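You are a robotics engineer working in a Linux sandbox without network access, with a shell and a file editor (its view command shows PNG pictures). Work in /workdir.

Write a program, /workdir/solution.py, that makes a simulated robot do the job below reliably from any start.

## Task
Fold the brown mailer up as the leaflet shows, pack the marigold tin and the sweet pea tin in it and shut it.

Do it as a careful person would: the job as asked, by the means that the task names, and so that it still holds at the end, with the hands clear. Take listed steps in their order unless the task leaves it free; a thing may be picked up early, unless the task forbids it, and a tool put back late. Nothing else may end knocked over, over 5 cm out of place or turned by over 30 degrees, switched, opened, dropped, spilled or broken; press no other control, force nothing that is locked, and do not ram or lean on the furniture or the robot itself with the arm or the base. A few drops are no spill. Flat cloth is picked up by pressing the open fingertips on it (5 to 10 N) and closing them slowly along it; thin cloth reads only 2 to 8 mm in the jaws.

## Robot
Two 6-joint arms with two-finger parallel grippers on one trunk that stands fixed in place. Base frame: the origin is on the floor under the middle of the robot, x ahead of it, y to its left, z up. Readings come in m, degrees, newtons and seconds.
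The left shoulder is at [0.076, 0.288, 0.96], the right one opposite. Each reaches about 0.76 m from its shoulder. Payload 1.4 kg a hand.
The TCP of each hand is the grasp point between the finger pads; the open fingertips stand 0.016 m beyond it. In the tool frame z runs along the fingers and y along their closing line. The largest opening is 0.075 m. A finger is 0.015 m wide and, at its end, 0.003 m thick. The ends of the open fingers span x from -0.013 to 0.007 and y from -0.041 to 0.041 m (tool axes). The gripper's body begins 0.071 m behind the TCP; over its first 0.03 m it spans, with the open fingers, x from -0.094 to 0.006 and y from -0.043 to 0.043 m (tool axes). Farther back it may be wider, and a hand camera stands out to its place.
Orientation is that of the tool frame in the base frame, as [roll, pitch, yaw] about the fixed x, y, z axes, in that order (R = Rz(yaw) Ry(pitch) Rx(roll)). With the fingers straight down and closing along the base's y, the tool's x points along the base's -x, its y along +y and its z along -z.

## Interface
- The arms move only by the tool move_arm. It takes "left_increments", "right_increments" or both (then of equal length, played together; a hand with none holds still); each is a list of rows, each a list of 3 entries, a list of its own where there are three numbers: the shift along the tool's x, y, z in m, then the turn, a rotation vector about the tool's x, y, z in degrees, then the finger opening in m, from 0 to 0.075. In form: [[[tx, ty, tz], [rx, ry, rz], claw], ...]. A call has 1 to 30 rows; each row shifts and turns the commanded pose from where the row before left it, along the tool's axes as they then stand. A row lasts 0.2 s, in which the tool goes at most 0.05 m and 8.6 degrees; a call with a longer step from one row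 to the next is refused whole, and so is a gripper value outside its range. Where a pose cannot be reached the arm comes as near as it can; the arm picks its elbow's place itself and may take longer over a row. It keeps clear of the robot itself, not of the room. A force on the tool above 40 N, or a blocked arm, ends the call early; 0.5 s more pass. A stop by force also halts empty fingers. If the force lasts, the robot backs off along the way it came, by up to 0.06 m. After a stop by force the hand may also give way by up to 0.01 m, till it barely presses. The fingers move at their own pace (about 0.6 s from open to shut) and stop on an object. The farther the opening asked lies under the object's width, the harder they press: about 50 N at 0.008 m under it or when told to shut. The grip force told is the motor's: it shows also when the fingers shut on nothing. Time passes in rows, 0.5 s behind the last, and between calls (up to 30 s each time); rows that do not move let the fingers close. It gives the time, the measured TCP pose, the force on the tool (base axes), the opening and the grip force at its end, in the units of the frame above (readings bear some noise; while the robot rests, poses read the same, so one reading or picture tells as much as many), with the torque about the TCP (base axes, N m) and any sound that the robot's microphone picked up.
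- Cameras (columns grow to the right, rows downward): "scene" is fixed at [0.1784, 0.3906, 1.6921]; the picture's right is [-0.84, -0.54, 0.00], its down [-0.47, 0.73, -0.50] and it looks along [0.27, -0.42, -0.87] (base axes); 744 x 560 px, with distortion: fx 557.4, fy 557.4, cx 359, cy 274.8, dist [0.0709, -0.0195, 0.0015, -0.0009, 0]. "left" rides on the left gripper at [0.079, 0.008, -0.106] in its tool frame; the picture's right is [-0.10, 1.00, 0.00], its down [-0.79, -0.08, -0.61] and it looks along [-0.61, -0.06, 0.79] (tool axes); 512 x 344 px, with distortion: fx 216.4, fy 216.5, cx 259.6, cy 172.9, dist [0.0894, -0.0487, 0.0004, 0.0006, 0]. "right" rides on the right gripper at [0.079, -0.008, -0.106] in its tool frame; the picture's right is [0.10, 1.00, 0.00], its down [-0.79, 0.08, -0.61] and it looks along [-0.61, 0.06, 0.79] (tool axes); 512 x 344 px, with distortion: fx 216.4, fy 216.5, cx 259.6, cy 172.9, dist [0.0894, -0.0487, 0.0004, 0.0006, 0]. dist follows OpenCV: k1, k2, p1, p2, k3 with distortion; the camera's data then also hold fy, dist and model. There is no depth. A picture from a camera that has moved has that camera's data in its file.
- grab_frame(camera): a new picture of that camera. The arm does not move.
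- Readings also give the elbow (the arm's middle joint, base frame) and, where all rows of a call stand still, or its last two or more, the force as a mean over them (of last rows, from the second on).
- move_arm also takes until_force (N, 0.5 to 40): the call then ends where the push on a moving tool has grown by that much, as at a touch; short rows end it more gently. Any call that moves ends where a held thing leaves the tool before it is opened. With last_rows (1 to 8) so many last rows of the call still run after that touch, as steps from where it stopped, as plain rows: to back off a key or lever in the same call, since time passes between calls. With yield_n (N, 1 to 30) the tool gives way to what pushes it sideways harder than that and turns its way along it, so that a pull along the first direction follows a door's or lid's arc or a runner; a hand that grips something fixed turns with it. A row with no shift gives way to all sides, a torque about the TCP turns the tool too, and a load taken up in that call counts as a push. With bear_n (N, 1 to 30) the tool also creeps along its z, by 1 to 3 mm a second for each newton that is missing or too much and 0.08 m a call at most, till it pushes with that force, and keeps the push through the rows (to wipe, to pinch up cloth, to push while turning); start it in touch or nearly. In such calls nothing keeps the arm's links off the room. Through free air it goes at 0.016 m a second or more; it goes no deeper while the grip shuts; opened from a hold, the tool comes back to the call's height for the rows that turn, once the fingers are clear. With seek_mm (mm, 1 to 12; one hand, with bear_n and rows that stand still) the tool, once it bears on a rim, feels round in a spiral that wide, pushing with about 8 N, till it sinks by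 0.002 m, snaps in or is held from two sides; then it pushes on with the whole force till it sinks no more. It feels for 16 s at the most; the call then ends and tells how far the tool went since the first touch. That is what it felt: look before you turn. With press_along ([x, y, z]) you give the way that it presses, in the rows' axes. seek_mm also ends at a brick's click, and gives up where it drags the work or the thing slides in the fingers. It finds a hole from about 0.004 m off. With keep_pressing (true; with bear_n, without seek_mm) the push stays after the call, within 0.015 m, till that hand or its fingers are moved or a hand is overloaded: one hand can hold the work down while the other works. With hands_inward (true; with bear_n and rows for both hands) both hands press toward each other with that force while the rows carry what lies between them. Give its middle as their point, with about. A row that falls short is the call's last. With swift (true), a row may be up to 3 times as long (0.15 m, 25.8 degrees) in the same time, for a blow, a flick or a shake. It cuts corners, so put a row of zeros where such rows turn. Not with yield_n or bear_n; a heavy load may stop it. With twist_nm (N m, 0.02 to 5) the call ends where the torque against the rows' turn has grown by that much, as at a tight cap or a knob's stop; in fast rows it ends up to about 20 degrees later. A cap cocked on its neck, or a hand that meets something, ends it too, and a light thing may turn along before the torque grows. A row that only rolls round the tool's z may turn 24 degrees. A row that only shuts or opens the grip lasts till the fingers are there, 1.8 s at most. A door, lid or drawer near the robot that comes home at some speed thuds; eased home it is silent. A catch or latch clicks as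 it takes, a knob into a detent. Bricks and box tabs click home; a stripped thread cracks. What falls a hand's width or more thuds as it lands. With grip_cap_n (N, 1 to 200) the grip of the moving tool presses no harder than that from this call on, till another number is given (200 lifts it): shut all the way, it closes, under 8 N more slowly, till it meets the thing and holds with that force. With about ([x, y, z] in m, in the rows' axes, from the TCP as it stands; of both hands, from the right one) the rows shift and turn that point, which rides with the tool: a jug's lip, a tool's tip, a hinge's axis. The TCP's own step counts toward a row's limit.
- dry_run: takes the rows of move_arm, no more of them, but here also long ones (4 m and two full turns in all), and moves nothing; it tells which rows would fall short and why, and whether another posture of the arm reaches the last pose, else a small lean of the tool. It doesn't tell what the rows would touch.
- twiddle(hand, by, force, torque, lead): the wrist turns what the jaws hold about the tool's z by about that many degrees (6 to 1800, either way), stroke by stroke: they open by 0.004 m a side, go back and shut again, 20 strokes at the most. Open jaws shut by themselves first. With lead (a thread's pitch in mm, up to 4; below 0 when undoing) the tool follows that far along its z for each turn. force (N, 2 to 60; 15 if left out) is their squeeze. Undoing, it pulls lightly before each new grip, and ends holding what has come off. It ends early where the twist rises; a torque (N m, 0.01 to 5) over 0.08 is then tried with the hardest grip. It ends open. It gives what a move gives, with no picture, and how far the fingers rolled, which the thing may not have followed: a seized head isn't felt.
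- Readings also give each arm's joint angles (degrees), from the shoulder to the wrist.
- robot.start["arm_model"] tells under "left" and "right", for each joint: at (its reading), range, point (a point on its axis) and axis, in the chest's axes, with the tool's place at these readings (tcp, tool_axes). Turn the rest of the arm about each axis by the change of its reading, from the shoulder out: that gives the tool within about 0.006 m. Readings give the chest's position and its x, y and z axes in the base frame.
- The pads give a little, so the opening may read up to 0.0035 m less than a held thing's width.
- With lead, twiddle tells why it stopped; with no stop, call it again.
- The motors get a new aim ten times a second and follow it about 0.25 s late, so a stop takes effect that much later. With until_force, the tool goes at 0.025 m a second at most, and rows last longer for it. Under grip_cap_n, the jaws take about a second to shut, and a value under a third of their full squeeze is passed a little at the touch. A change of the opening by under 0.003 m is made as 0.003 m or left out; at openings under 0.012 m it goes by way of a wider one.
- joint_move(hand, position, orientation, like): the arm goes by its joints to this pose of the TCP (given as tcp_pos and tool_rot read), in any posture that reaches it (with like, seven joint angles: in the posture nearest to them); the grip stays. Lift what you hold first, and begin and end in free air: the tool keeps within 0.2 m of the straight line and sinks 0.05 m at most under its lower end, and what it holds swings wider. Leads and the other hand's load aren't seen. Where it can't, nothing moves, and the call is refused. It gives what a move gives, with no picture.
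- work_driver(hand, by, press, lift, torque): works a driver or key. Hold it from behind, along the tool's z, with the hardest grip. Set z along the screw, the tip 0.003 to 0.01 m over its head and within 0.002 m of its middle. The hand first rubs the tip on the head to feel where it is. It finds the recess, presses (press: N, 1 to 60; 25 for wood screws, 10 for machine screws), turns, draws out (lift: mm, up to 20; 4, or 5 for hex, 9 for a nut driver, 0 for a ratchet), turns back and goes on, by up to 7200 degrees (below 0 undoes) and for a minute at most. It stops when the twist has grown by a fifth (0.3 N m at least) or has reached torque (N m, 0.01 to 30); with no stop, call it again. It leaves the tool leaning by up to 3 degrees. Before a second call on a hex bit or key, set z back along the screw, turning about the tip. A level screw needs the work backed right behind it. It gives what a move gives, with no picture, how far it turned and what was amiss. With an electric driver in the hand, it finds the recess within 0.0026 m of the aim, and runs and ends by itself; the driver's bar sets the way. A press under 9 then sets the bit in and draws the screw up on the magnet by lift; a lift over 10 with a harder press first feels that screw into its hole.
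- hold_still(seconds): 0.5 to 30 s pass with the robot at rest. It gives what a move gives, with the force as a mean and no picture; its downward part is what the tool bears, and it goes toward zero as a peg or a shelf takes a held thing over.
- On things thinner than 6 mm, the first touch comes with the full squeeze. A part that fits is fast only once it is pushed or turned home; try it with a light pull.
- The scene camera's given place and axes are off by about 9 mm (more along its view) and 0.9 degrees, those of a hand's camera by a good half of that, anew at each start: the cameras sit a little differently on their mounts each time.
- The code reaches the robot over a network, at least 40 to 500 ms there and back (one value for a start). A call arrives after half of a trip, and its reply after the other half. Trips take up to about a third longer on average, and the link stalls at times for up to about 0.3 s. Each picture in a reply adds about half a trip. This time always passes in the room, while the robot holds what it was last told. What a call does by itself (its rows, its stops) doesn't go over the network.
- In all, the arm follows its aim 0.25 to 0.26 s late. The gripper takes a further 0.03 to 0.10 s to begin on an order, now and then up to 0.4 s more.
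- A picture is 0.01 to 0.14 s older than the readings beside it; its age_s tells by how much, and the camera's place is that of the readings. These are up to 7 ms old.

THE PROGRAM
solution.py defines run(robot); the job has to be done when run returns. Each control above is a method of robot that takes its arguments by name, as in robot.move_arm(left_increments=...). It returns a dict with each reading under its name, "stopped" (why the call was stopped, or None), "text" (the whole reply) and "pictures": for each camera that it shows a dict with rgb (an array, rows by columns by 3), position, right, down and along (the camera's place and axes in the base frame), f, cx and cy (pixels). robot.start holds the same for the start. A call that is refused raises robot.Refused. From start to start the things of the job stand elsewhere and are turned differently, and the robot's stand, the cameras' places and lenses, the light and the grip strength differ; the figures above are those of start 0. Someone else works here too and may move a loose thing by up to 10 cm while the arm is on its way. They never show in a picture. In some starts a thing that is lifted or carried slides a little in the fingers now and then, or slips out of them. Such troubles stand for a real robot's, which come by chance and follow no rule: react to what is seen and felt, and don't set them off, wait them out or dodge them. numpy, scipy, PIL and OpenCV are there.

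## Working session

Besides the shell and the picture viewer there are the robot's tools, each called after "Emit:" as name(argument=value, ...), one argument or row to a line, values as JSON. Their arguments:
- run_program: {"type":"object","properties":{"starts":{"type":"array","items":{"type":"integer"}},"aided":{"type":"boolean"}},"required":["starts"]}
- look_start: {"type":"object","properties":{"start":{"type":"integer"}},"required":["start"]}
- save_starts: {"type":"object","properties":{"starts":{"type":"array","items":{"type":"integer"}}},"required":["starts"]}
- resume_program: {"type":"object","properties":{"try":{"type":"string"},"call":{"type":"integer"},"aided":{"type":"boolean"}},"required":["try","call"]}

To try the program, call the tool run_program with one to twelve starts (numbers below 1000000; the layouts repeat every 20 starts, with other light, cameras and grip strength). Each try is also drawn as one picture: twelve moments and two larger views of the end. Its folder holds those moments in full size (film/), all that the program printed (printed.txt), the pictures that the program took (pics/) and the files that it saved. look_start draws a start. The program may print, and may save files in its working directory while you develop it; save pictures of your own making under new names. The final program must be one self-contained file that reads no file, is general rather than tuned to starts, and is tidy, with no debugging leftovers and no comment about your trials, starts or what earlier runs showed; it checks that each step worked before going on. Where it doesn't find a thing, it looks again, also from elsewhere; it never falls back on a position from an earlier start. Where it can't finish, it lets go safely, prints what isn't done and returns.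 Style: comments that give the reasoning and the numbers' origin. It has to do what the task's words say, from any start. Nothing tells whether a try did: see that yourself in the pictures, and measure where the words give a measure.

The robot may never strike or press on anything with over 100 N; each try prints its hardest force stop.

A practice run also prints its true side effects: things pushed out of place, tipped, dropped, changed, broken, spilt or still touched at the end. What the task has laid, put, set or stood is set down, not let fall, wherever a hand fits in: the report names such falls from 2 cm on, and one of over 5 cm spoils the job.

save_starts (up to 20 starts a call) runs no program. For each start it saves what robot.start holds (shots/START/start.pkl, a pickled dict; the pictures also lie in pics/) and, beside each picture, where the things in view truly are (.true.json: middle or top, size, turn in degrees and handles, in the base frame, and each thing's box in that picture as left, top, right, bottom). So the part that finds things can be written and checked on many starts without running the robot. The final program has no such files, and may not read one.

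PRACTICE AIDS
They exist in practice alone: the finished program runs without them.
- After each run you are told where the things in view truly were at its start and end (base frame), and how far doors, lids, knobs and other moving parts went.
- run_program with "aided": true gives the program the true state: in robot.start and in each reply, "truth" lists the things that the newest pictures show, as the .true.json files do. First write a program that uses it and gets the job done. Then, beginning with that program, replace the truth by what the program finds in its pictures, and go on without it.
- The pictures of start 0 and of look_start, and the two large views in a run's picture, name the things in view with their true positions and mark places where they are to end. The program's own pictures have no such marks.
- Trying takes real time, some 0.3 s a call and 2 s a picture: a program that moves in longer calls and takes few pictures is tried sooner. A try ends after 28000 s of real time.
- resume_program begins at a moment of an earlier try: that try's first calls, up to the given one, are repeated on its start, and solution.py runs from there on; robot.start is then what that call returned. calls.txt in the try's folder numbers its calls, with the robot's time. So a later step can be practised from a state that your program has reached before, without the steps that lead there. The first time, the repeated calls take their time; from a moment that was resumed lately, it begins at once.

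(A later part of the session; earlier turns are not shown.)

```bash
cd /workdir; cat src/c_model.py src/d_cam.py src/d_fit.py src/e_flat.py
```

```text
TABLE = 740.0       # height of the table top
CARD = 1.6          # thickness of the card
TIN_RADIUS, TIN_HEIGHT, BOARD = 26.5, 26.0, 11.0     # the tins, and the thickness of the board under them


def placed(x, y, yaw):
    return pose(vec(x, y, TABLE), turn(Z, yaw))


def placement(T):
    return vec(T[0, 3], T[1, 3], angle_of(T[0, 0], T[1, 0]))


def turned_near(place, other):
    """The same place, with its yaw counted so that it is within half a turn of the other's."""
    return place - 360 * np.round((place - other)[..., 2:] / 360) * Z


def haul(place, other):
    """How far apart two places of the box are; a degree counts as 3 mm."""
    return np.linalg.norm((turned_near(place, other) - other) * [1, 1, 3], axis=-1)


def mirrored(outline):
    return [(-u, v) for u, v in outline[::-1]]


def blank_panels():
    """Name -> (parent, a point of the crease, the crease's axis, outline), all in the flat blank.

    The box's frame has u along the long side (to the right, seen from the front), v from the front
    toward the lid and w up; its origin is on the table under the middle of the floor.
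    """
    notch = [(11 * cos(a), -105.4 + 11 * sin(a)) for a in range(180, -1, -36)]
    tuck = [(73.6, 209.8), (73.4, 238), (68.6, 250.5), (57, 257.4)]
    panels = {
        "floor": (None, None, None, [(-85.7, -53.5), (85.7, -53.5), (85.7, 53.5), (-85.7, 53.5)]),
        "front": ("floor", (0, -53.5), -X, [(83.4, -105.4), (83.4, -53.5), (-83.4, -53.5), (-83.4, -105.4)] + notch),
        "back": ("floor", (0, 53.5), X, [(-83.4, 53.5), (83.4, 53.5), (83.4, 105.4), (-83.4, 105.4)]),
        "lid": ("back", (0, 105.4), X, [(-78, 105.4), (78, 105.4), (78, 209.8), (-78, 209.8)]),
        "tuck": ("lid", (0, 209.8), X, tuck + mirrored(tuck)),
    }
    ear = [(83.4, 55.3), (132.8, 55.3), (132.8, 88.3), (109.6, 102), (83.4, 104.4)]
    inner = [(142.7, 51.3), (193.3, 48.4), (193.3, 38.5), (195.1, 36.5), (195.1, 20), (193.3, 18)]
    right = {
        "back ear": ("back", 83.4, ear),
        "front ear": ("front", 83.4, [(u, -v) for u, v in ear[::-1]]),
        "outer": ("floor", 85.7, [(85.7, -54.2), (137.8, -54.2), (137.8, 54.2), (85.7, 54.2)]),
        "top": ("{} outer", 137.8, [(137.8, -53), (142.7, -52), (142.7, 52), (137.8, 53)]),
        "inner": ("{} top", 142.7, [(u, -v) for u, v in inner] + inner[::-1]),
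        "wing": ("lid", 78, [(78, 108), (85, 110), (95, 115.5), (107.3, 128.3), (121.7, 152.5), (121.7, 190.7), (78, 206.2)]),
    }
    for side, sign in (("right", 1), ("left", -1)):
        for name, (parent, u, outline) in right.items():
            panels[f"{side} {name}"] = (parent.format(side), (sign * u, 0), -sign * Y,
                                        outline if sign > 0 else mirrored(outline))
    return panels


PANELS = blank_panels()


def panel_poses(angles):
    """Where each panel's part of the flat blank is taken by these fold angles (missing ones are flat)."""
    poses = {}
    for name, (parent, point, axis, _) in PANELS.items():
        if parent is None:
            poses[name] = np.eye(4)
        else:
            R, p = turn(axis, angles.get(name, 0)), vec(*point, CARD / 2)
            poses[name] = poses[parent] @ pose(p - R @ p, R)
    return poses


def corners(name):
    outline = np.array(PANELS[name][3], float)
    return np.c_[outline, np.full(len(outline), CARD / 2)]


def along_rim(name, pitch):
    rim = corners(name)
    return np.vstack([np.linspace(a, b, int(np.linalg.norm(b - a) / pitch) + 1, endpoint=False)
                      for a, b in zip(rim, np.roll(rim, -1, 0))])


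def all_over(name):
    rim = corners(name)[:, :2].astype(np.float32)
    inside = [(u, v, CARD / 2) for u, v in product(*(np.arange(min(c) + 4, max(c), 9) for c in rim.T))
              if cv2.pointPolygonTest(rim, (float(u), float(v)), False) > 0]
    return np.vstack([along_rim(name, 6), np.reshape(inside, (-1, 3))])


RIMS = {name: along_rim(name, 18) for name in PANELS}
GRIDS = {name: all_over(name) for name in PANELS}


def card_points(angles, points=GRIDS):
    return np.vstack([apply(T, points[name]) for name, T in panel_poses(angles).items()])


def thinned(points, pitch=5):
    return points[np.unique(np.round(points / pitch) @ vec(1, 1e3, 1e6), return_index=True)[1]]


FLAT = thinned(card_points({}), 22)


def on_panel(name, angles, u, v, off=0):
    """A point `off` the panel's outer face, and the way in which a push there folds it."""
    T = panel_poses(angles)[name]
    return apply(T, (u, v, -off)), T[:3, 2]


def camera_pose(picture):
    axes = np.c_[picture["right"], picture["down"], picture["along"]]
    return pose(1000 * np.array(picture["position"]), Rotation.from_matrix(axes).as_matrix())


def project(picture, camera, points):
    local = (np.asarray(points, float) - camera[:3, 3]) @ camera[:3, :3]
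    depth = np.maximum(local[..., 2], 1)
    x, y = local[..., 0] / depth, local[..., 1] / depth
    k1, k2, p1, p2, k3 = picture["dist"]
    r2 = np.minimum(x * x + y * y, 2.2)       # beyond the picture's corners the polynomial would fold back
    radial = 1 + r2 * (k1 + r2 * (k2 + r2 * k3))
    xd = x * radial + 2 * p1 * x * y + p2 * (r2 + 2 * x * x)
    yd = y * radial + p1 * (r2 + 2 * y * y) + 2 * p2 * x * y
    return np.stack([picture["f"] * xd + picture["cx"], picture["fy"] * yd + picture["cy"]], -1)


def read_at(image, pixels):
    """The image's values between its pixels, and 0 outside it."""
    flat = pixels.reshape(-1, 2).astype(np.float32)
    rows = np.resize(flat, (len(flat) // 4096 + 1, min(len(flat), 4096) or 1, 2))      # remap wants a picture's shape
    return cv2.remap(image, rows, None, cv2.INTER_LINEAR).ravel()[:len(flat)].reshape(pixels.shape[:-1])


def grid(xs, ys, z):
    return np.stack(np.broadcast_arrays(np.asarray(xs, float)[:, None], ys, z), -1)


class View:
    """A picture and its camera's pose. Colours are logarithms of ratios, which shadow and exposure leave alone,
    and count from the grey table's (the `cast`). Card is then 0.4 to 0.9 warmer than the table."""

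    def __init__(self, picture, camera, doubt, robot_parts, cast=None):
        self.picture, self.camera, self.doubt = picture, camera, np.repeat(doubt, 3)
        red, green, blue = np.log(cv2.GaussianBlur(picture["rgb"].astype(np.float32), (0, 0), 0.6) + 8).transpose(2, 0, 1)
        self.light = (red + green + blue) / 3
        covered = self.cover(robot_parts)
        spots = self.pixels(grid(np.arange(230, 520, 6), np.arange(-300, 500, 6), TABLE))
        spots = spots[read_at(1 - covered.astype(np.float32), spots) > 0.99]
        light, warmth, redness = (read_at(image, spots) for image in (self.light, red - blue, red - green))
        if cast is None:
            bright = light > np.median(light) - 0.3
            grey = bright & (abs(warmth - np.percentile(warmth[bright], 12)) < 0.1)
            cast = np.median(warmth[grey]), np.median(redness[grey])
        self.cast, self.warmth, self.redness = cast, red - blue - cast[0], red - green - cast[1]
        grey = abs(warmth - cast[0]) < 0.1
        table = np.percentile(light[grey], 70) if grey.sum() > 200 else np.percentile(self.light, 90)
        self.light -= table
        brown = (self.warmth > 0.3) & (self.light > -2)
        # Card only gets warmer than 0.7 in deep shade. The robot's dark parts are wider than a line of shadow.
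        garish = (self.warmth > 0.55 - 0.55 * self.light) & (self.warmth > 0.75) | (abs(self.redness - 0.42 * self.warmth) > 0.2)
        odd = cv2.morphologyEx((garish | ~brown & (self.light < -0.75)).astype(np.uint8), cv2.MORPH_OPEN, np.ones((5, 5)))
        self.known = 1 - cv2.dilate((odd | covered & ~brown).astype(np.float32), np.ones((3, 3)))
        self.card = np.clip(self.warmth / 0.21 - 1, -1, 1) * self.known     # 1 on card, -1 off it, 0 where one can't tell
        self.evidence = self.card

    def pixels(self, points):
        return project(self.picture, self.camera, points)

    def discount(self, bare):
        """Floor, wood and print may look like card, so its colour only counts in front of the bare table."""
        picture, (height, width) = self.picture, self.light.shape
        matrix = np.array([[picture["f"], 0, picture["cx"]], [0, picture["fy"], picture["cy"]], Z])
        pixels = grid(np.arange(1.5, height, 4), np.arange(1.5, width, 4), 0)[..., 1::-1]
        flat = cv2.undistortPoints(pixels.reshape(-1, 1, 2).copy(), matrix, np.array(picture["dist"]))[:, 0]
        rays = np.c_[flat, np.ones(len(flat))] @ self.camera[:3, :3].T
        spots = self.camera[:3, 3] + rays * (TABLE - self.camera[2, 3]) / np.minimum(rays[:, 2:], -1e-3)
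        self.evidence = np.minimum(self.card, cv2.resize(bare(spots).reshape(pixels.shape[:2]).astype(np.float32), (width, height)))

    def cover(self, parts):
        """The pixels that these convex things cover, each given by points on it."""
        mask = np.zeros(self.light.shape, np.uint8)
        for points in parts:
            points = points[(points - self.camera[:3, 3]) @ self.camera[:3, 2] > 12]
            if len(points) > 2:
                cv2.fillConvexPoly(mask, cv2.convexHull(np.clip(self.pixels(points), -3000, 3000).astype(np.int32)), 1)
        return mask > 0
NAMES = list(PANELS)
HINGES = NAMES[1:]
LABEL_CORNER = vec(-200, -110)


def panel_labels():
    """A map of the flat blank, 2 pixels to the mm, with each panel's number; -1 is no card."""
    labels = np.full((750, 800), -1, np.int32)
    for k, name in enumerate(NAMES):
        cv2.fillPoly(labels, [np.round(2 * (corners(name)[:, :2] - LABEL_CORNER)).astype(np.int32)], k)
    return labels


LABELS = panel_labels()


def label_at(points):
    u, v = np.moveaxis(np.round(2 * (np.clip(points[..., :2], LABEL_CORNER, (199, 264)) - LABEL_CORNER)).astype(int), -1, 0)
    return LABELS[v, u]


def descends(name, hinge):
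    return name is not None and (name == hinge or descends(PANELS[name][0], hinge))


def edge_samples(pitch=4):
    """Points along all edges, creases counted once: the panel, the point, the way out, and the panel next to it."""
    samples = []
    for k, name in enumerate(NAMES):
        rim = corners(name)
        sense = np.sign(np.cross(rim, np.roll(rim, -1, 0))[:, 2].sum())
        for a, b in zip(rim, np.roll(rim, -1, 0)):
            count, out = round(np.linalg.norm(b - a) / pitch), sense * np.cross(unit(b - a), Z)
            for point in a + np.outer((np.arange(count) + 0.5) / max(count, 1), b - a):
                beside = label_at(point + 2.5 * out)
                if beside < 0 or PANELS[NAMES[beside]][0] != name:
                    samples.append((k, point, out, beside))
    return map(np.array, zip(*samples))


EDGE_PANEL, EDGE_POINT, EDGE_OUT, EDGE_BESIDE = edge_samples()
MOVED_BY = np.array([[descends(name, hinge) for hinge in HINGES] for name in NAMES])[EDGE_PANEL]


class Shape:
    """The box in one state, in the base frame."""

    def __init__(self, box, angles):
        self.box, self.angles = box, angles
        self.poses = box @ np.array(list(panel_poses(angles).values()))
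        level = self.poses[:, :3, 2] @ self.poses[:, :3, 2].T > cos(20)
        self.used = (EDGE_BESIDE < 0) | ~level[EDGE_PANEL, EDGE_BESIDE]       # a flat crease or slit hardly shows
        T = self.poses[EDGE_PANEL[self.used]]
        self.points = (T[:, :3, :3] @ EDGE_POINT[self.used, :, None])[..., 0] + T[:, :3, 3]
        self.out, self.normal = (T[:, :3, :3] @ EDGE_OUT[self.used, :, None])[..., 0], T[:, :3, 2]

    def hits(self, eye, points):
        """For each panel and each ray from the eye: how far behind the ray's point it meets the panel, else nan."""
        R, origin = self.poses[:, :3, :3], self.poses[:, None, :3, 3]
        start, rays = (eye - origin) @ R, (points - eye) @ R
        reach = (CARD / 2 - start[..., 2]) / np.where(rays[..., 2] == 0, 1e-9, rays[..., 2])
        met = (reach > 0) & (label_at(start + reach[..., None] * rays) == np.arange(len(R))[:, None])
        return np.where(met, (reach - 1) * np.linalg.norm(points - eye, axis=1), np.nan)

    def edges(self, view, reach):
        """Looks across each visible edge, up to `reach` pixels either way, for where the picture has it.

        Returns which samples these are, their pixels per mm across the edge (as a vector in the base frame),
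        how many pixels further out the edge is seen, and how clearly, from 0 to 1.
        """
        eye = view.camera[:3, 3]
        at = view.pixels(self.points)
        seen = np.nonzero((read_at(view.known, at) > 0.5) & ((self.points - eye) @ view.camera[:3, 2] > 40))[0]
        seen = seen[~(self.hits(eye, self.points[seen]) < -1.2).any(0)]
        points, at, out = self.points[seen], at[seen], self.out[seen]
        rate = np.stack([view.pixels(points + 0.1 * axis) - at for axis in (X, Y, Z)], -1) / 0.1
        along = (rate @ np.cross(out, self.normal[seen])[..., None])[..., 0]
        across = along[:, ::-1] * [1, -1] / (np.linalg.norm(along, axis=1, keepdims=True) + 1e-9)
        slope = (across[:, None] @ rate)[:, 0]
        sense = np.where((slope * out).sum(1) < 0, -1, 1)[:, None]
        across, slope = across * sense, slope * sense
        at = at + across * CARD / 2 * abs((slope * self.normal[seen]).sum(1, keepdims=True))
        beyond = points + 3 * slope / (slope ** 2).sum(1, keepdims=True)
        inner = ~np.isnan(self.hits(eye, beyond)).all(0)      # there is more card behind, so only its shade differs
        steps = np.arange(-reach - 2, reach + 2.1, 0.5)
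        lines = at[:, None] + steps[:, None] * across[:, None]
        card, light, known = (read_at(image, lines) for image in (view.card, view.light, view.known))
        drop = np.where(inner[:, None], abs(light[:, 1:-5] - light[:, 5:-1]) / 0.22 * (np.minimum(card[:, :-6], card[:, 6:]) > 0),
                        (card[:, :-6] - card[:, 6:]) / 1.3) * (np.minimum(known[:, :-6], known[:, 6:]) > 0.9)
        peaks = (drop[:, 1:-1] >= drop[:, :-2]) & (drop[:, 1:-1] >= drop[:, 2:])
        offsets = steps[4:-4]
        clear = np.clip(drop[:, 1:-1], 0, 1) * peaks * (1 - 0.5 * (offsets / reach) ** 2)
        k, rows = clear.argmax(1), np.arange(len(seen))
        a, b, c = (drop[rows, k + i] for i in range(3))
        finer = np.clip(0.25 * (c - a) / np.maximum(2 * b - a - c, 1e-6), -0.25, 0.25)
        size = np.minimum(np.linalg.norm(along, axis=1) * 4 / 2.5, 1)      # samples under 2.5 pixels apart tell less
        judged = known[:, [len(steps) // 2 - 4, len(steps) // 2 + 4]].min(1) > 0.5
        # Shades differ all over the card, so an inner edge is only told from its neighbours at close range.
        return seen, slope, offsets[k] + finer, clear[rows, k], size * judged * np.where(inner, 0.6 * (reach < 7), 1)

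    def outline(self, view):
        """The pixels that the box covers."""
        mask = np.zeros(view.light.shape, np.uint8)
        for T, rim in zip(self.poses, RIMS.values()):
            points = apply(T, rim)
            points = points[(points - view.camera[:3, 3]) @ view.camera[:3, 2] > 15]
            if len(points) > 2:
                cv2.fillPoly(mask, [np.round(4 * np.clip(view.pixels(points), -3000, 3000)).astype(np.int32)], 1, shift=2)
        return mask

    def score(self, views, reach=3):
        """How well the views bear this state out: card under its outline, and edges where it has them."""
        total = 0
        for view in views:
            clear, weight = self.edges(view, reach)[3:]
            total += (weight * (clear - 0.4)).sum() + cv2.sumElems(view.evidence * self.outline(view))[0] / 25
        return total

    def rates(self, seen, slope):
        """Pixels across each edge per unit of the box's x, y and yaw and of each fold angle."""
        points = self.points[seen]
        pivots = np.array([self.box[:3, 3]] + [apply(T, (*PANELS[name][1], CARD / 2)) for name, T in zip(HINGES, self.poses[1:])])
        axes = np.array([Z] + [T[:3, :3] @ PANELS[name][2] for name, T in zip(HINGES, self.poses[1:])])
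        turns = np.radians((np.cross(axes, points[:, None] - pivots) * slope[:, None]).sum(2))
        return np.c_[slope[:, :2], turns[:, 0], turns[:, 1:] * MOVED_BY[self.used][seen]]


def fit(shape, views, doubt, reaches=(8, 5, 3, 2, 2)):
    """Draws the model's edges onto the pictures' by least squares, and lets each camera give by its own doubt.

    `doubt` says how far x, y, yaw and each fold angle may be off. Returns the new shape, the covariance of all
    that was fitted, and the views with their cameras set right.
    """
    views, count = [copy(view) for view in views], len(doubt)
    cameras, place = [view.camera for view in views], placement(shape.box)
    first = np.array([shape.angles.get(name, 0) for name in HINGES])
    prior = np.concatenate([doubt] + [view.doubt for view in views]) ** -2.0
    change = np.zeros(len(prior))
    for reach in reaches:
        normal, pull = np.diag(prior), -prior * change
        for k, view in enumerate(views):
            seen, slope, miss, clear, weight = shape.edges(view, reach)
            rates = np.zeros((len(seen), len(prior)))
            rates[:, :count] = shape.rates(seen, slope)
            rates[:, count + 6 * k:][:, :6] = -np.c_[slope, np.radians(np.cross(shape.points[seen] - view.camera[:3, 3], slope))]
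            # Neighbouring samples err alike, so each counts as good to 1.5 pixels only.
            weight = weight * np.clip(2 * clear - 0.3, 0, 1) / (1 + (2.5 * miss / reach) ** 2) / 1.5 ** 2
            normal, pull = normal + rates.T @ (weight[:, None] * rates), pull + rates.T @ (weight * miss)
        change += np.linalg.solve(normal, pull)
        shape = Shape(placed(*place + change[:3]), {name: angle for name, angle in zip(HINGES, first + change[3:count])
                                                      if name in shape.angles})
        for view, camera, six in zip(views, cameras, change[count:].reshape(-1, 6)):
            view.camera = nudge(camera, six)
    return shape, np.linalg.inv(normal), views


def rate_places(views, image, points, place, spans, steps, signs=1):
    """Tries a pattern of points all round a place. Returns the places and their ratings: the mean, at the signed points,
    of the image that `image` draws from a view, summed over the views."""
    xs, ys, yaws = (at + np.arange(-span, span + 0.1, step) for at, span, step in zip(place, spans, steps))
    images, spots = [image(view) for view in views], grid(xs, ys, TABLE)[:, :, None]
    shares = np.array([sum((read_at(image, view.pixels(spots + points @ turn(Z, yaw).T)) * signs).mean(2)
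                           for view, image in zip(views, images)) for yaw in yaws])
    return np.array([(x, y, yaw) for yaw, x, y in product(yaws, xs, ys)]), shares.ravel()


def search(*what):
    places, shares = rate_places(*what)
    return places[shares.argmax()], shares.max()


def best_few(places, shares, count):
    """The best rated places that are well apart."""
    for _ in range(count):
        place = places[shares.argmax()]
        shares = np.where(haul(places, place) < 60, -np.inf, shares)
        yield place


def fingertip_marks(gap):
    """The fingertips' corners that stand highest in the hand camera's picture, in the tool's frame."""
    return np.array([[6.2, side * (gap / 2 + 1.2), 16] for side in (-1, 1)])


def find_fingertip(picture, near):
    """The top of the dark finger that reaches up to about this pixel, or None."""
    grey = picture["rgb"].astype(np.float32).mean(2)
    x, y = np.round(near).astype(int)
    patch = cv2.resize(grey[y - 16:y + 26, x - 16:x + 16], None, fx=4, fy=4, interpolation=cv2.INTER_CUBIC)
    dark, light = np.percentile(patch[-24:], 12), np.median(patch[:24])
    labels = cv2.connectedComponents((patch < (dark + light) / 2).astype(np.uint8))[1]
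    if light < 1.4 * dark or not labels[-1].any():
        return None
    finger = labels == np.bincount(labels[-1][labels[-1] > 0]).argmax()
    top = np.argmax(finger.sum(1) >= 6)
    if top == 0:
        return None
    return vec(x - 16 + (np.nonzero(finger[top:top + 6])[1].mean() + 0.5) / 4 - 0.5, y - 16 + top / 4 - 0.5)


def calibrate(shots, touches, box):
    """Fits the arms' joint offsets, camera mounts and finger lengths, and returns the flat blank's place
    with how many mm each shot is left off.

    A shot is (arm, joints, camera as seen in the blank's frame, its information, fingertips' marks and pixels, picture),
    a touch is (arm, joints, the tool's point that was on the card).
    """
    arms = list(dict.fromkeys(shot[0] for shot in shots))
    spread = np.tile([1.5, 1.5, 1.5, 2.5, 2.5, 2.5, 4, 4, 4, 0.7, 0.7, 0.7, 2], len(arms))     # by the robot's data sheet

    def misses(x):
        for arm, own in zip(arms, x[3:].reshape(-1, 13)):
            arm.offset, arm.mount, arm.extra = own[:6], nudge(arm.given_mount, own[6:12]), own[12]
        out = [x[3:] / spread]
        for arm, q, camera, weights, marks, pixels, picture in shots:
            out.append(weights @ difference(arm.chain.forward(q + arm.offset) @ arm.mount, placed(*x[:3]) @ camera))
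            out.append((project(picture, arm.mount, marks) - pixels).ravel() / 1.5)
        for arm, q, point in touches:
            out.append([(apply(arm.chain.forward(q + arm.offset), point + arm.extra * Z)[2] - TABLE - CARD) / 0.3])
        return np.concatenate(out)

    first = [placement(box)] + [np.r_[arm.offset, difference(arm.given_mount, arm.mount), arm.extra] for arm in arms]
    best = least_squares(misses, np.concatenate(first), loss="soft_l1", f_scale=2).x
    misses(best)
    box = placed(*best[:3])
    return box, [np.linalg.norm(apply(arm.chain.forward(q + arm.offset) @ arm.mount @ inverse(camera), FLAT) - apply(box, FLAT), axis=1).mean()
                 for arm, q, camera, *_ in shots]
```

```bash
cd /workdir; cat src/e_state.py src/e_things.py src/l_watch.py src/l_xsurvey.py
```

```text
# Searches for the box's x, y and yaw: how far each goes either way, and in what steps.
NEARBY, ANYWHERE = ((132, 132, 42), (12, 12, 6)), ((260, 400, 180), (20, 20, 12))
FINE = ((24, 24, 8), (4, 4, 2)), ((4, 4, 2), (1, 1, 1))
STRAY = 0.15    # what it costs a fold, in well seen edge samples, to be a degree off the expected
FIXED = np.full(3 + len(HINGES), 1e-3)


def swung(shape, views, name, changes):
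    """Tries one fold at other angles; the outer panels swing along, or keep their heading."""
    children = [child for child in shape.angles if PANELS[child][0] == name and np.array_equal(PANELS[child][2], PANELS[name][2])]
    tried = [(change, {name: shape.angles[name] + change, **{child: shape.angles[child] - change for child in kept}})
             for change in changes for kept in ([[], children] if children and change else [[]])]
    shapes = [(change, Shape(shape.box, {**shape.angles, **folds})) for change, folds in tried]
    return max(shapes, key=lambda pair: pair[1].score(views) - STRAY * abs(pair[0]))[1]


def located(shape, views, coarse=None):
    """The shape, shifted to where the views bear it out best. A coarse search only asks for card's colour all over it,
    which other things offer too; so from each of its best few places, the score is climbed to its top."""
    score = cache(lambda *place: Shape(placed(*place), shape.angles).score(views))
    evidence, place = attrgetter("evidence"), placement(shape.box)
    places = [place, narrow_down(views, evidence, (thinned(card_points(shape.angles, RIMS), 20), 1), place, *FINE)[0]]
    if coarse:
        for place in best_few(*rate_places(views, evidence, thinned(card_points(shape.angles), 28), places[0], *coarse), 6):
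            for step in (12, 12, 12, 12, 6, 6, 6, 3, 3):
                place = max(place + step * SPHERE * vec(1, 1, 0.5), key=lambda place: score(*place))
            places.append(place)
    return Shape(placed(*max(places, key=lambda place: score(*place))), shape.angles)


def estimate(expected, views, worked, locked, coarse):
    """The state near the expected one that the views bear out best: its merit, its shape, and the views set right.

    A fit that looks far for its edges finds folds that have moved, but may also drag them to false edges. So one that
    only sets the cameras right competes with it, and the winner's folds are tried elsewhere: far off, if they were `worked`.
    """
    def fitted(shape, views, doubt, reaches):
        shape, _, views = fit(shape, views, doubt, reaches)
        return shape.score(views) - STRAY * sum(abs(shape.angles[name] - angle) for name, angle in expected.angles.items()), shape, views

    shape = located(expected, views, coarse)
    free = [name for name in HINGES if name in shape.angles and name not in locked]
    doubt = [8, 8, 3] + [1e-3 if name not in free else 10 if name in worked and "top" not in name else 4 for name in HINGES]
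    still = fitted(shape, views, np.r_[doubt[:3], FIXED[3:]], (10, 7, 5, 3))
    best = max(fitted(*still[1:], doubt, (3, 2, 2)), fitted(shape, views, doubt, (10, 7, 5, 3, 2, 2)), key=itemgetter(0))
    for names, changes in ((worked, range(-48, 49, 8)), (free, range(-12, 13, 4)), (free, (-6, -3, 0, 3, 6))):
        shape = best[1]
        for name in free:
            if name in names and "top" not in name:     # the top is too narrow to tell its fold from the next
                shape = swung(shape, best[2], name, changes)
        best = max(best, fitted(shape, best[2], doubt, (5, 3, 2, 2)), key=itemgetter(0))
    return best


def agreement(shape, views):
    """The share of the edges that the views have where this state puts them, and how many could be judged."""
    clear, weight = np.hstack([shape.edges(view, 2)[3:] for view in views])
    return clear @ weight / (weight.sum() + 1), weight.sum()


TINS = ("marigold tin", "sweet pea tin")


def ring(radius, height, count=16):
    return np.array([(radius * cos(a), radius * sin(a), height) for a in np.arange(count) * 360 / count])


def pattern(inside, outside):
    """Points for `search`, with signs that make a perfect match come to 1 in each view."""
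    count = len(inside) + len(outside)
    return np.vstack([inside, outside]), np.repeat((count / len(inside), -count / len(outside)), (len(inside), len(outside)))


def narrow_down(views, image, marks, place, *stages):
    for spans, steps in stages:
        place, share = search(views, image, marks[0], place, spans, steps, marks[1])
    return place, share


def lid_colours(name, view):
    """Pictures that are 1 on a tin's lid. The sweet pea's is purple. The marigold's is orange: redder than yellow cloth,
    and warmer than card, though by how much depends on the exposure."""
    if name == "marigold tin":
        red = np.clip((view.redness - 0.28 * view.warmth) / 0.07, 0, 1)
        return [red * np.clip((view.warmth - level) / 0.17, 0, 1) for level in (0.4, 0.57, 0.76)]
    return [np.clip((view.redness - 0.42 * view.warmth - 0.14) / 0.12, 0, 1) * (view.warmth < 0.25) * (view.light > -1.7)]


def find_tin(name, view, near, span, foot):
    """A lid shows as a ring of colour round its white label. Returns the tin's place, or None."""
    top, found = foot + TIN_HEIGHT, []
    rough = np.vstack([ring(23, top - 2), ring(38, top - 4), ring(5, top, 4)]), np.repeat((2.25, -2.25, -5.4), (16, 16, 4))
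    fine = pattern(ring(24, top - 4, 40), ring(29, top - 4, 40))
    for colour in lid_colours(name, view):
        place, share = narrow_down([view], lambda view: colour, rough, (*near, 0), ((span, span, 0), (4, 4, 1)))
        found.append((share, narrow_down([view], lambda view: colour, fine, place, ((5, 5, 0), (0.5, 0.5, 1)))[0]))
    share, place = max(found, key=itemgetter(0))
    return placed(*place) if share > 0.3 else None


def find_upturned_tin(name, view, near, span, foot):
    """A tin that has fallen on its lid is bare metal, but for an arc of colour at its foot, on the camera's side."""
    arc = lambda radius, height: ring(radius, foot + height, 32)[np.arange(-5, 6)]
    points, signs = pattern(arc(27, 4), np.vstack([arc(26, 19), arc(34, 0)]))
    spots = grid(*(at + np.arange(-span, span, max(1, span / 180)) for at in near), TABLE).reshape(-1, 3)
    facing = turn(Z, angle_of(*(view.camera[:3, 3] - spots).T[:2]))
    pixels = view.pixels(spots[:, None] + points @ facing.transpose(0, 2, 1))
    shares = np.max([(read_at(colour, pixels) * signs).mean(1) for colour in lid_colours(name, view)], 0)
    shares *= (abs(read_at(view.warmth, view.pixels(spots[:, None] + ring(18, foot + TIN_HEIGHT, 8)))) < 0.2).mean(1)
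    return pose(spots[shares.argmax()]) if shares.max() > 0.45 else None


def find_board(views, near):
    """The 110 x 200 mm board under the tins, by its card-coloured rim; None if that does not show."""
    rim = lambda u, v: [(a * u, b * v, BOARD) for a, b in product(np.linspace(-1, 1, 7), repeat=2) if 1 in (abs(a), abs(b))]
    place, share = narrow_down(views, lambda view: view.card / 2, pattern(rim(48, 93), rim(66, 111)), near,
                               ((104, 104, 36), (8, 8, 6)), ((6, 6, 4), (2, 2, 2)))
    return placed(*place) if share > 0.45 else None


def find_leaflet(views, near):
    """The middle of the leaflet's foot, or None. The sheet is 434 mm wide and leans back by 30 degrees;
    its nine drawings, 138 mm apart and 88 above each other, are darker than the paper between them."""
    on_sheet = lambda spots: [((up + b) * sin(30), across + a, (up + b) * cos(30))
                              for across in (-138, 0, 138) for up in (50, 138, 226) for a, b in spots]
    marks = pattern(on_sheet(list(product((-18, 0, 18), (-14, 4)))), on_sheet([(-62, -24), (62, -24), (-62, 8), (62, 8), (50, 36)]))
    place, share = narrow_down(views, lambda view: -np.clip(view.light, -0.8, 0.6) * view.known, marks, near,
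                               ((150, 210, 32), (15, 21, 8)), ((15, 18, 6), (5, 6, 2)))
    return placed(*place) if share > 0.2 else None


def find_edge(views, blank):
    """The x of the table's near edge: the line before the blank's middle where most views change from smooth grey."""
    xs, ys = blank[0] - np.arange(80, 230, 2.0), np.arange(-350, 351, 10.0)
    best = 0, xs[0]
    for slant in np.arange(-0.06, 0.061, 0.01):
        spots, total = grid(xs, blank[1] + ys, TABLE) + np.outer(slant * ys, X), 0
        for view in views:
            light, warmth, known = (read_at(image, view.pixels(spots + vec(-4, 4, 12)[:, None, None, None] * X))
                                    for image in (view.light, view.warmth, view.known))
            step = np.minimum(abs(np.diff(light, axis=0)) + 2 * abs(np.diff(warmth, axis=0)), 0.25)
            total += ((step[0] - step[1]) * (known.min(0) > 0.9) * (abs(warmth[1]) < 0.12) * (warmth[0] < 0.35)).sum(1)
        best = max(best, (total.max(), xs[total.argmax()] + 150 * abs(slant)))
    return best[1] if best[0] > 4 else xs[0]


def sightings(arm, target, distances):
    """Tool poses that have the target above the fingers in the hand's picture: from all round, in all rolls."""
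    camera = arm.mount @ pose(0 * Z, turn(X, 18))
    axes = np.array([turn(Z, way) @ turn(Y, 180 - slant) @ turn(Z, roll)
                     for way in range(0, 360, 30) for slant in (10, 27, 44) for roll in range(0, 360, 30)])
    return np.concatenate([pose(target - distance * axes[:, :, 2], axes) @ inverse(camera) for distance in distances])


class Watcher(Bench):
    """Takes the pictures, and keeps what is known of the box up to date."""

    def __init__(self, robot):
        super().__init__(robot)
        self.scene, self.casts = camera_pose(robot.start["pictures"]["scene"]), defaultdict(list)
        self.doubts = dict(scene=(15, 1.5), left=(15, 4), right=(15, 4))      # in mm and degrees, till calibrated
        self.locked = {}        # the folds that the latched side walls hold

    def look(self, camera):
        picture, arm = self.robot.grab_frame(camera=camera)["pictures"][camera], self.arms.get(camera)
        if arm:     # the picture comes with a fresher reading of the arm's pose
            arm.q = arm.chain.solve(camera_pose(picture) @ inverse(arm.given_mount), arm.q)[0]
        parts = [BEAM_POINTS] + [part for each in self.arms.values() for part in each.parts(each is not arm)]
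        shot, casts = (picture, arm.pose() @ arm.mount if arm else self.scene, self.doubts[camera], parts), self.casts[camera]
        if len(casts) < 5:      # one view may show too little bare table, so the middle one of five tells the cast
            casts.append(View(*shot).cast)
        view = View(*shot, sorted(casts)[(len(casts) - 1) // 2])
        view.name = camera
        view.discount(lambda spots: np.all([spots[:, 0] > self.edge, np.linalg.norm(spots[:, :2] - (350, 100), axis=1) < 650] +
                                           [thing.beside(spots) > 12 for thing in self.things.values()], 0))
        return view

    def look_at(self, target, arms=None, distances=(300, 370, 450), liking=lambda arm, poses: 0, room=35):
        """Takes a picture from the best of the poses in reach: near, liked, and not far from where the arm is."""
        choices = []
        for arm in arms or self.arms.values():
            poses = sightings(arm, target, distances)
            slack = arm.slack(poses)
            usable = (slack > 2) & ((poses @ arm.mount)[:, 0, 3] > 150)       # further back, the beam is in the picture
            poses, slack = poses[usable], slack[usable]
            far = np.linalg.norm((poses @ arm.mount)[:, :3, 3] - target, axis=1)
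            way = abs(arm.chain.rough(poses)[0] - arm.aim) @ vec(1, 1, 1, 0.5, 0.5, 0.2)
            merits = np.minimum(slack, 8) - far / 20 - way / 40 + liking(arm, poses)
            choices += [(merit, arm, T) for merit, T in zip(merits, poses)]
        rooms, stops = {arm: self.room_for(arm, 75) for arm in self.arms.values()}, 0
        for _, arm, T in sorted(choices, key=lambda choice: -choice[0]):
            if stops < 3 and rooms[arm](T) > room and apply(T, HAND_CORNERS)[:, 2].min() > TABLE + 50:
                try:
                    self.travel(arm, T, 75)
                    return arm, self.look(arm.hand)
                except Trouble as trouble:
                    stops += not isinstance(trouble, NoWay)
        raise Trouble("no hand can get a view")

    def look_round(self, shape, points, views):
        """One more view of these points of the box: from where they are least hidden, and well off the views so far."""
        target = (points.min(0) + points.max(0)) / 2

        def liking(arm, poses):
            eyes, which = np.unique(np.round((poses @ arm.mount)[:, :3, 3]), axis=0, return_inverse=True)
            shown = np.array([1 - (shape.hits(eye, points) < -1.2).any(0).mean() for eye in eyes])
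            near = cdist(eyes - target, [view.camera[:3, 3] - target for view in views] + [Z], "cosine").min(1)
            return (25 * shown + np.minimum(np.degrees(np.arccos(1 - near)), 55) / 3)[which]

        return self.look_at(target, None, (260, 320, 400), liking)[1]

    def inspect(self):
        """Finds out how the box lies and is folded: as it was, or as one of the guesses has it, or in between."""
        self.angles = {**{name: 0 for guess in self.guesses for name in guess}, **self.angles}
        changes = {name: abs(angle - self.angles[name]) for guess in self.guesses[:1] for name, angle in guess.items()}
        worked = {name for name, change in changes.items() if change > 14 or change == max(changes.values())}
        states = [Shape(self.box, {**self.angles, **guess, **self.locked}) for guess in [*self.guesses, {}]]
        shown = [k for k, name in enumerate(NAMES) if name in worked or not worked]
        points, views = states[0].points[np.isin(EDGE_PANEL[states[0].used], shown)], []
        for coarse in (None, NEARBY, ANYWHERE):
            for _ in range(2):
                views.append(self.look_round(states[0], points[::len(points) // 40 + 1], views))
                self.park(self.arms[views[-1].name])
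            views.append(self.look("scene"))
            box = max([self.box, *self.trail], key=lambda box: Shape(box, states[0].angles).score(views))
            _, shape, fitted = max((estimate(Shape(box, state.angles), views, worked, self.locked, coarse) for state in states),
                                   key=itemgetter(0))
            if agreement(shape, fitted)[0] > 0.55:
                self.box, self.angles, self.guesses, self.trail = shape.box, {**shape.angles, **self.locked}, [], []
                return
            worked, views = set(self.angles), views[-3:]
        raise Trouble("the pictures do not show how the box stands")

    def aim_at_box(self, grip):
        """A hand's own camera tells best where the box is for that hand, which is itself some mm from where it is read."""
        doubt = [5, 5, 2] + [2 if name in self.angles and name not in self.locked else 1e-3 for name in HINGES]
        expected, view = Shape(self.box, self.angles), self.look(grip.arm.hand)
        shape, _, (fitted,) = fit(expected, [view], doubt, (16, 12, 8, 5, 3, 2, 2))
        share, count = agreement(shape, [fitted])
        if share > 0.42:
            spot = apply(shape.box, grip.stroke.keys[2].frame[:3, 3])
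            self.box, grip.seen = shape.box, pose(apply(view.camera @ inverse(fitted.camera), spot) - spot) @ shape.box
        elif count > 40:        # the hands will have to keep clear of it wherever it may be now
            self.trail, self.box = [self.box], located(expected, [view, self.look("scene")], NEARBY).box
            raise Trouble("the box is not where it was")


class Surveyor(Watcher):
    """Finds what is on the table, and measures the robot against the flat blank."""

    def __init__(self, robot):
        super().__init__(robot)
        self.packed = {}        # where in the box each tin has been seen
        self.dropped = {}       # where a tin has slipped out of the hand

    def survey(self):
        for _ in range(4):
            try:
                self.find_blank()
                return self.find_things(self.measure_arms())
            except Trouble as trouble:
                print(f"Looking again: {trouble}.")
            for arm in self.arms.values():
                self.withdraw(arm)
        raise Trouble("the things on the table could not be made out")

    def measure_arms(self):
        """Calibrates both arms and the scene camera, and returns the views. They disagree if the blank is moved meanwhile."""
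        shots, touches, views = [], [], []
        for arm in self.arms.values():
            self.park(arm.partner)
            postures = [arm.chain.home]
            for distances in [(340, 420)] * 2 + [(210, 260, 340)] * 6:
                views += self.add_shot(arm, distances, postures, shots)
                self.box, misses = calibrate(shots, touches, self.box)
            if sum(shot[0] is arm and miss < 6 for shot, miss in zip(shots, misses)) < 5 or sum(np.greater(misses, 6)) > 2:
                raise Trouble("the pictures of the flat mailer do not agree with each other")
            shots = list(compress(shots, np.less(misses, 6)))
            touches.append(self.touch(arm))
            self.box = calibrate(shots, touches, self.box)[0]
        for arm in self.arms.values():
            self.park(arm)
            self.doubts[arm.hand] = (1, 0.25)
        for view in views:
            view.camera = self.box @ view.camera
        seen = self.camera_on_blank(self.look("scene"))
        if seen:
            self.scene, self.doubts["scene"] = self.box @ seen[0], (4, 0.4)
        return views

    def find_things(self, views):
        """The table's edge, the leaflet beyond the blank, and the tins on their board."""
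        x, y, _ = placement(self.box)
        views.append(self.look("scene"))
        self.edge = find_edge(views, (x, y))
        leaflet = find_leaflet(views[-1:], (x + 300, y, 0))
        if leaflet is None:
            leaflet = find_leaflet([self.look_at(vec(x + 250, y, TABLE + 60), distances=(450, 520))[1]], (x + 300, y, 0))
        if leaflet is not None:
            self.things["leaflet"] = Thing(leaflet @ pose(200 * X), vec(200, 220), 4, 280, 0.5)
        for name in TINS:
            self.seek_tin(name, views[-1:])
        a, b = (self.things[name].place[:2, 3] for name in TINS)
        self.things["board"] = Thing(placed(*(a + b) / 2, angle_of(*b - a) + 90), vec(55, 100), 0, BOARD)
        self.note_board(self.look_at(vec(*(a + b) / 2, TABLE))[1])

    def note_board(self, view):
        board = self.things.get("board")
        place = board and find_board([view], placement(board.place))
        if place is not None:
            board.place = place

    def note_tin(self, name, view, near, span):
        """Looks for a tin round a place; it stands on the board, unless it is seen off it, or in the box."""
        for find in [find_tin] + [find_upturned_tin] * (name in self.dropped):
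            foot, place = BOARD, find(name, view, near, span, BOARD)
            if place is not None and "board" in self.things and self.things["board"].beside(place[:3, 3]) > 0:
                foot, place = 0, find(name, view, place[:2, 3], 24, 0)
            if place is not None:
                break
        else:
            return None
        self.things[name], spot = Thing(place, vec(0, 0), TIN_RADIUS, foot + TIN_HEIGHT), apply(inverse(self.box), place[:3, 3])
        self.packed.pop(name, None)
        if (abs(spot[:2]) < (60, 33)).all():       # the inside, less a tin's radius, and 7 mm for what is seen amiss
            self.packed[name] = spot
            del self.things[name]
        return place[:3, 3]

    def seek_tin(self, name, views):
        """Finds a tin roughly in these views or in new ones from all over the table, and then from close by:
        from straight above, but at a slant if it has fallen and may be upside down."""
        fallen = [self.dropped[name]] * 2 if name in self.dropped else []
        liking = lambda arm, poses: (20 if fallen else -20) * (poses @ arm.mount)[:, 2, 2]
        far = (self.look_at(vec(max(x, self.edge + 150), y, TABLE), distances=(400, 460))[1]
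               for x, y in [*fallen, *product((350, 520), (-150, -350, 100, 350))])
        for view in chain(views, far):
            near = self.note_tin(name, view, (self.edge + 250, 0), 480)
            if near is not None:
                view = self.look_at(near + 30 * Z, distances=(230, 300, 400), liking=liking)[1]
                self.note_board(view)
                if self.note_tin(name, view, near[:2], 60) is not None:
                    return
            self.things.pop(name, None)
            self.packed.pop(name, None)
        raise Trouble(f"the {name} is nowhere to be seen")

    def find_blank(self):
        """Each camera is still some cm off in its own way, and the blank looks much the same when turned by a third.
        So its likeliest places are tried in each view by itself, and one of the best must be borne out by the edges."""
        views = [self.look("scene")]
        for arm in self.arms.values():
            self.park(arm)
        for x, y in ((330, 150), (330, 400), (330, -150), (450, 100)):
            arm, view = self.look_at(vec(x, y, TABLE), distances=(400, 460), liking=lambda arm, poses: -poses[:, 0, 3] / 20)
            views += [view, self.look("scene")]
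            self.park(arm)
            places = best_few(*rate_places(views, attrgetter("card"), FLAT, (380, 100, 0), (210, 420, 174), (21, 21, 12)), 10)
            found = [[(*self.blank_in(view, place), view) for view in views] for place in places]
            for sights in sorted(found, key=lambda sights: -sum(map(itemgetter(1), sights)))[:3]:
                place, share, view = max(sights, key=itemgetter(1))
                self.box = placed(*place)
                if share > 0.4 and self.camera_on_blank(copy(view)):
                    # Till the leaflet is found, the hands keep to this side of the blank's far end.
                    self.things["leaflet"] = Thing(placed(place[0] + 500, place[1], 0), vec(300, 600), 0, 330, 0.3)
                    return
        raise Trouble("the mailer is nowhere to be seen")

    def blank_in(self, view, near):
        """Where one view has the blank, and the share of it that it shows there."""
        for spans, steps in (((64, 64, 16), (8, 8, 4)), ((9, 9, 4), (3, 3, 1))):
            near, share = search([view], lambda view: view.card, FLAT, near, spans, steps)
        return near, share

    def camera_on_blank(self, view):
        """The view's camera in the blank's frame and the covariance of that, or None if it does not show the blank."""
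        place, share = self.blank_in(view, placement(self.box))
        view.camera = self.box @ inverse(placed(*place)) @ view.camera
        shape, covariance, (view,) = fit(Shape(self.box, {}), [view], FIXED, (30, 30, 24, 18, 14, 10, 7, 5, 3, 2, 2))
        agreed, count = agreement(shape, [view])
        if share > 0.25 and agreed > 0.6 and count > 50:
            return inverse(self.box) @ view.camera, covariance[-6:, -6:]
        return None

    def add_shot(self, arm, distances, postures, shots):
        """Looks at the blank in a posture that differs as much as may be from the earlier ones.
        Returns the view, if it is any good, with its camera in the blank's frame."""
        unlike = lambda arm, poses: cdist(*(q * vec(1, 1, 1, 1, 1, 0.35) for q in (arm.chain.rough(poses)[0], postures))).min(1) / 3
        view = self.look_at(apply(self.box, 30 * Y), [arm], distances, unlike)[1]
        postures.append(arm.q)
        seen = self.camera_on_blank(view)
        if seen:
            # The joints' play adds about 1 mm and 0.3 degrees to what the picture leaves open.
            weights = np.linalg.inv(np.linalg.cholesky(seen[1] + np.diag(np.repeat((1, 0.3), 3) ** 2)))
            marks = fingertip_marks(arm.gap)
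            pixels = [find_fingertip(view.picture, near) for near in project(view.picture, arm.mount, marks)]
            found = [pixel is not None for pixel in pixels]
            shots.append((arm, arm.q, seen[0], weights, marks[found], np.reshape(list(compress(pixels, found)), (-1, 2)), view.picture))
            view.camera = seen[0]
        return [view] if seen else []

    def touch(self, arm):
        """Sets the shut fingertips lightly on the card, which tells their length."""
        stroke = floor_hold(product((-110, 0, 110), (-30, 30)))
        plan = Step({}, stroke, hands=[arm.hand]).plan(self.box, self, -100)
        if not plan:
            raise Trouble(f"the {arm.hand} hand cannot reach the mailer")
        grip = plan[1]
        grip.come()
        grip.play("near", step=20, free=True)
        arm.settle()
        grip.play([Key(CARD * Z, force=-4 * Z)], step=3)
        touch = arm, arm.q, apply(inverse(grip.chosen), apply(grip.chosen, 16 * Z) * [1, 1, 0])
        grip.play("away", step=10)
        return touch
```

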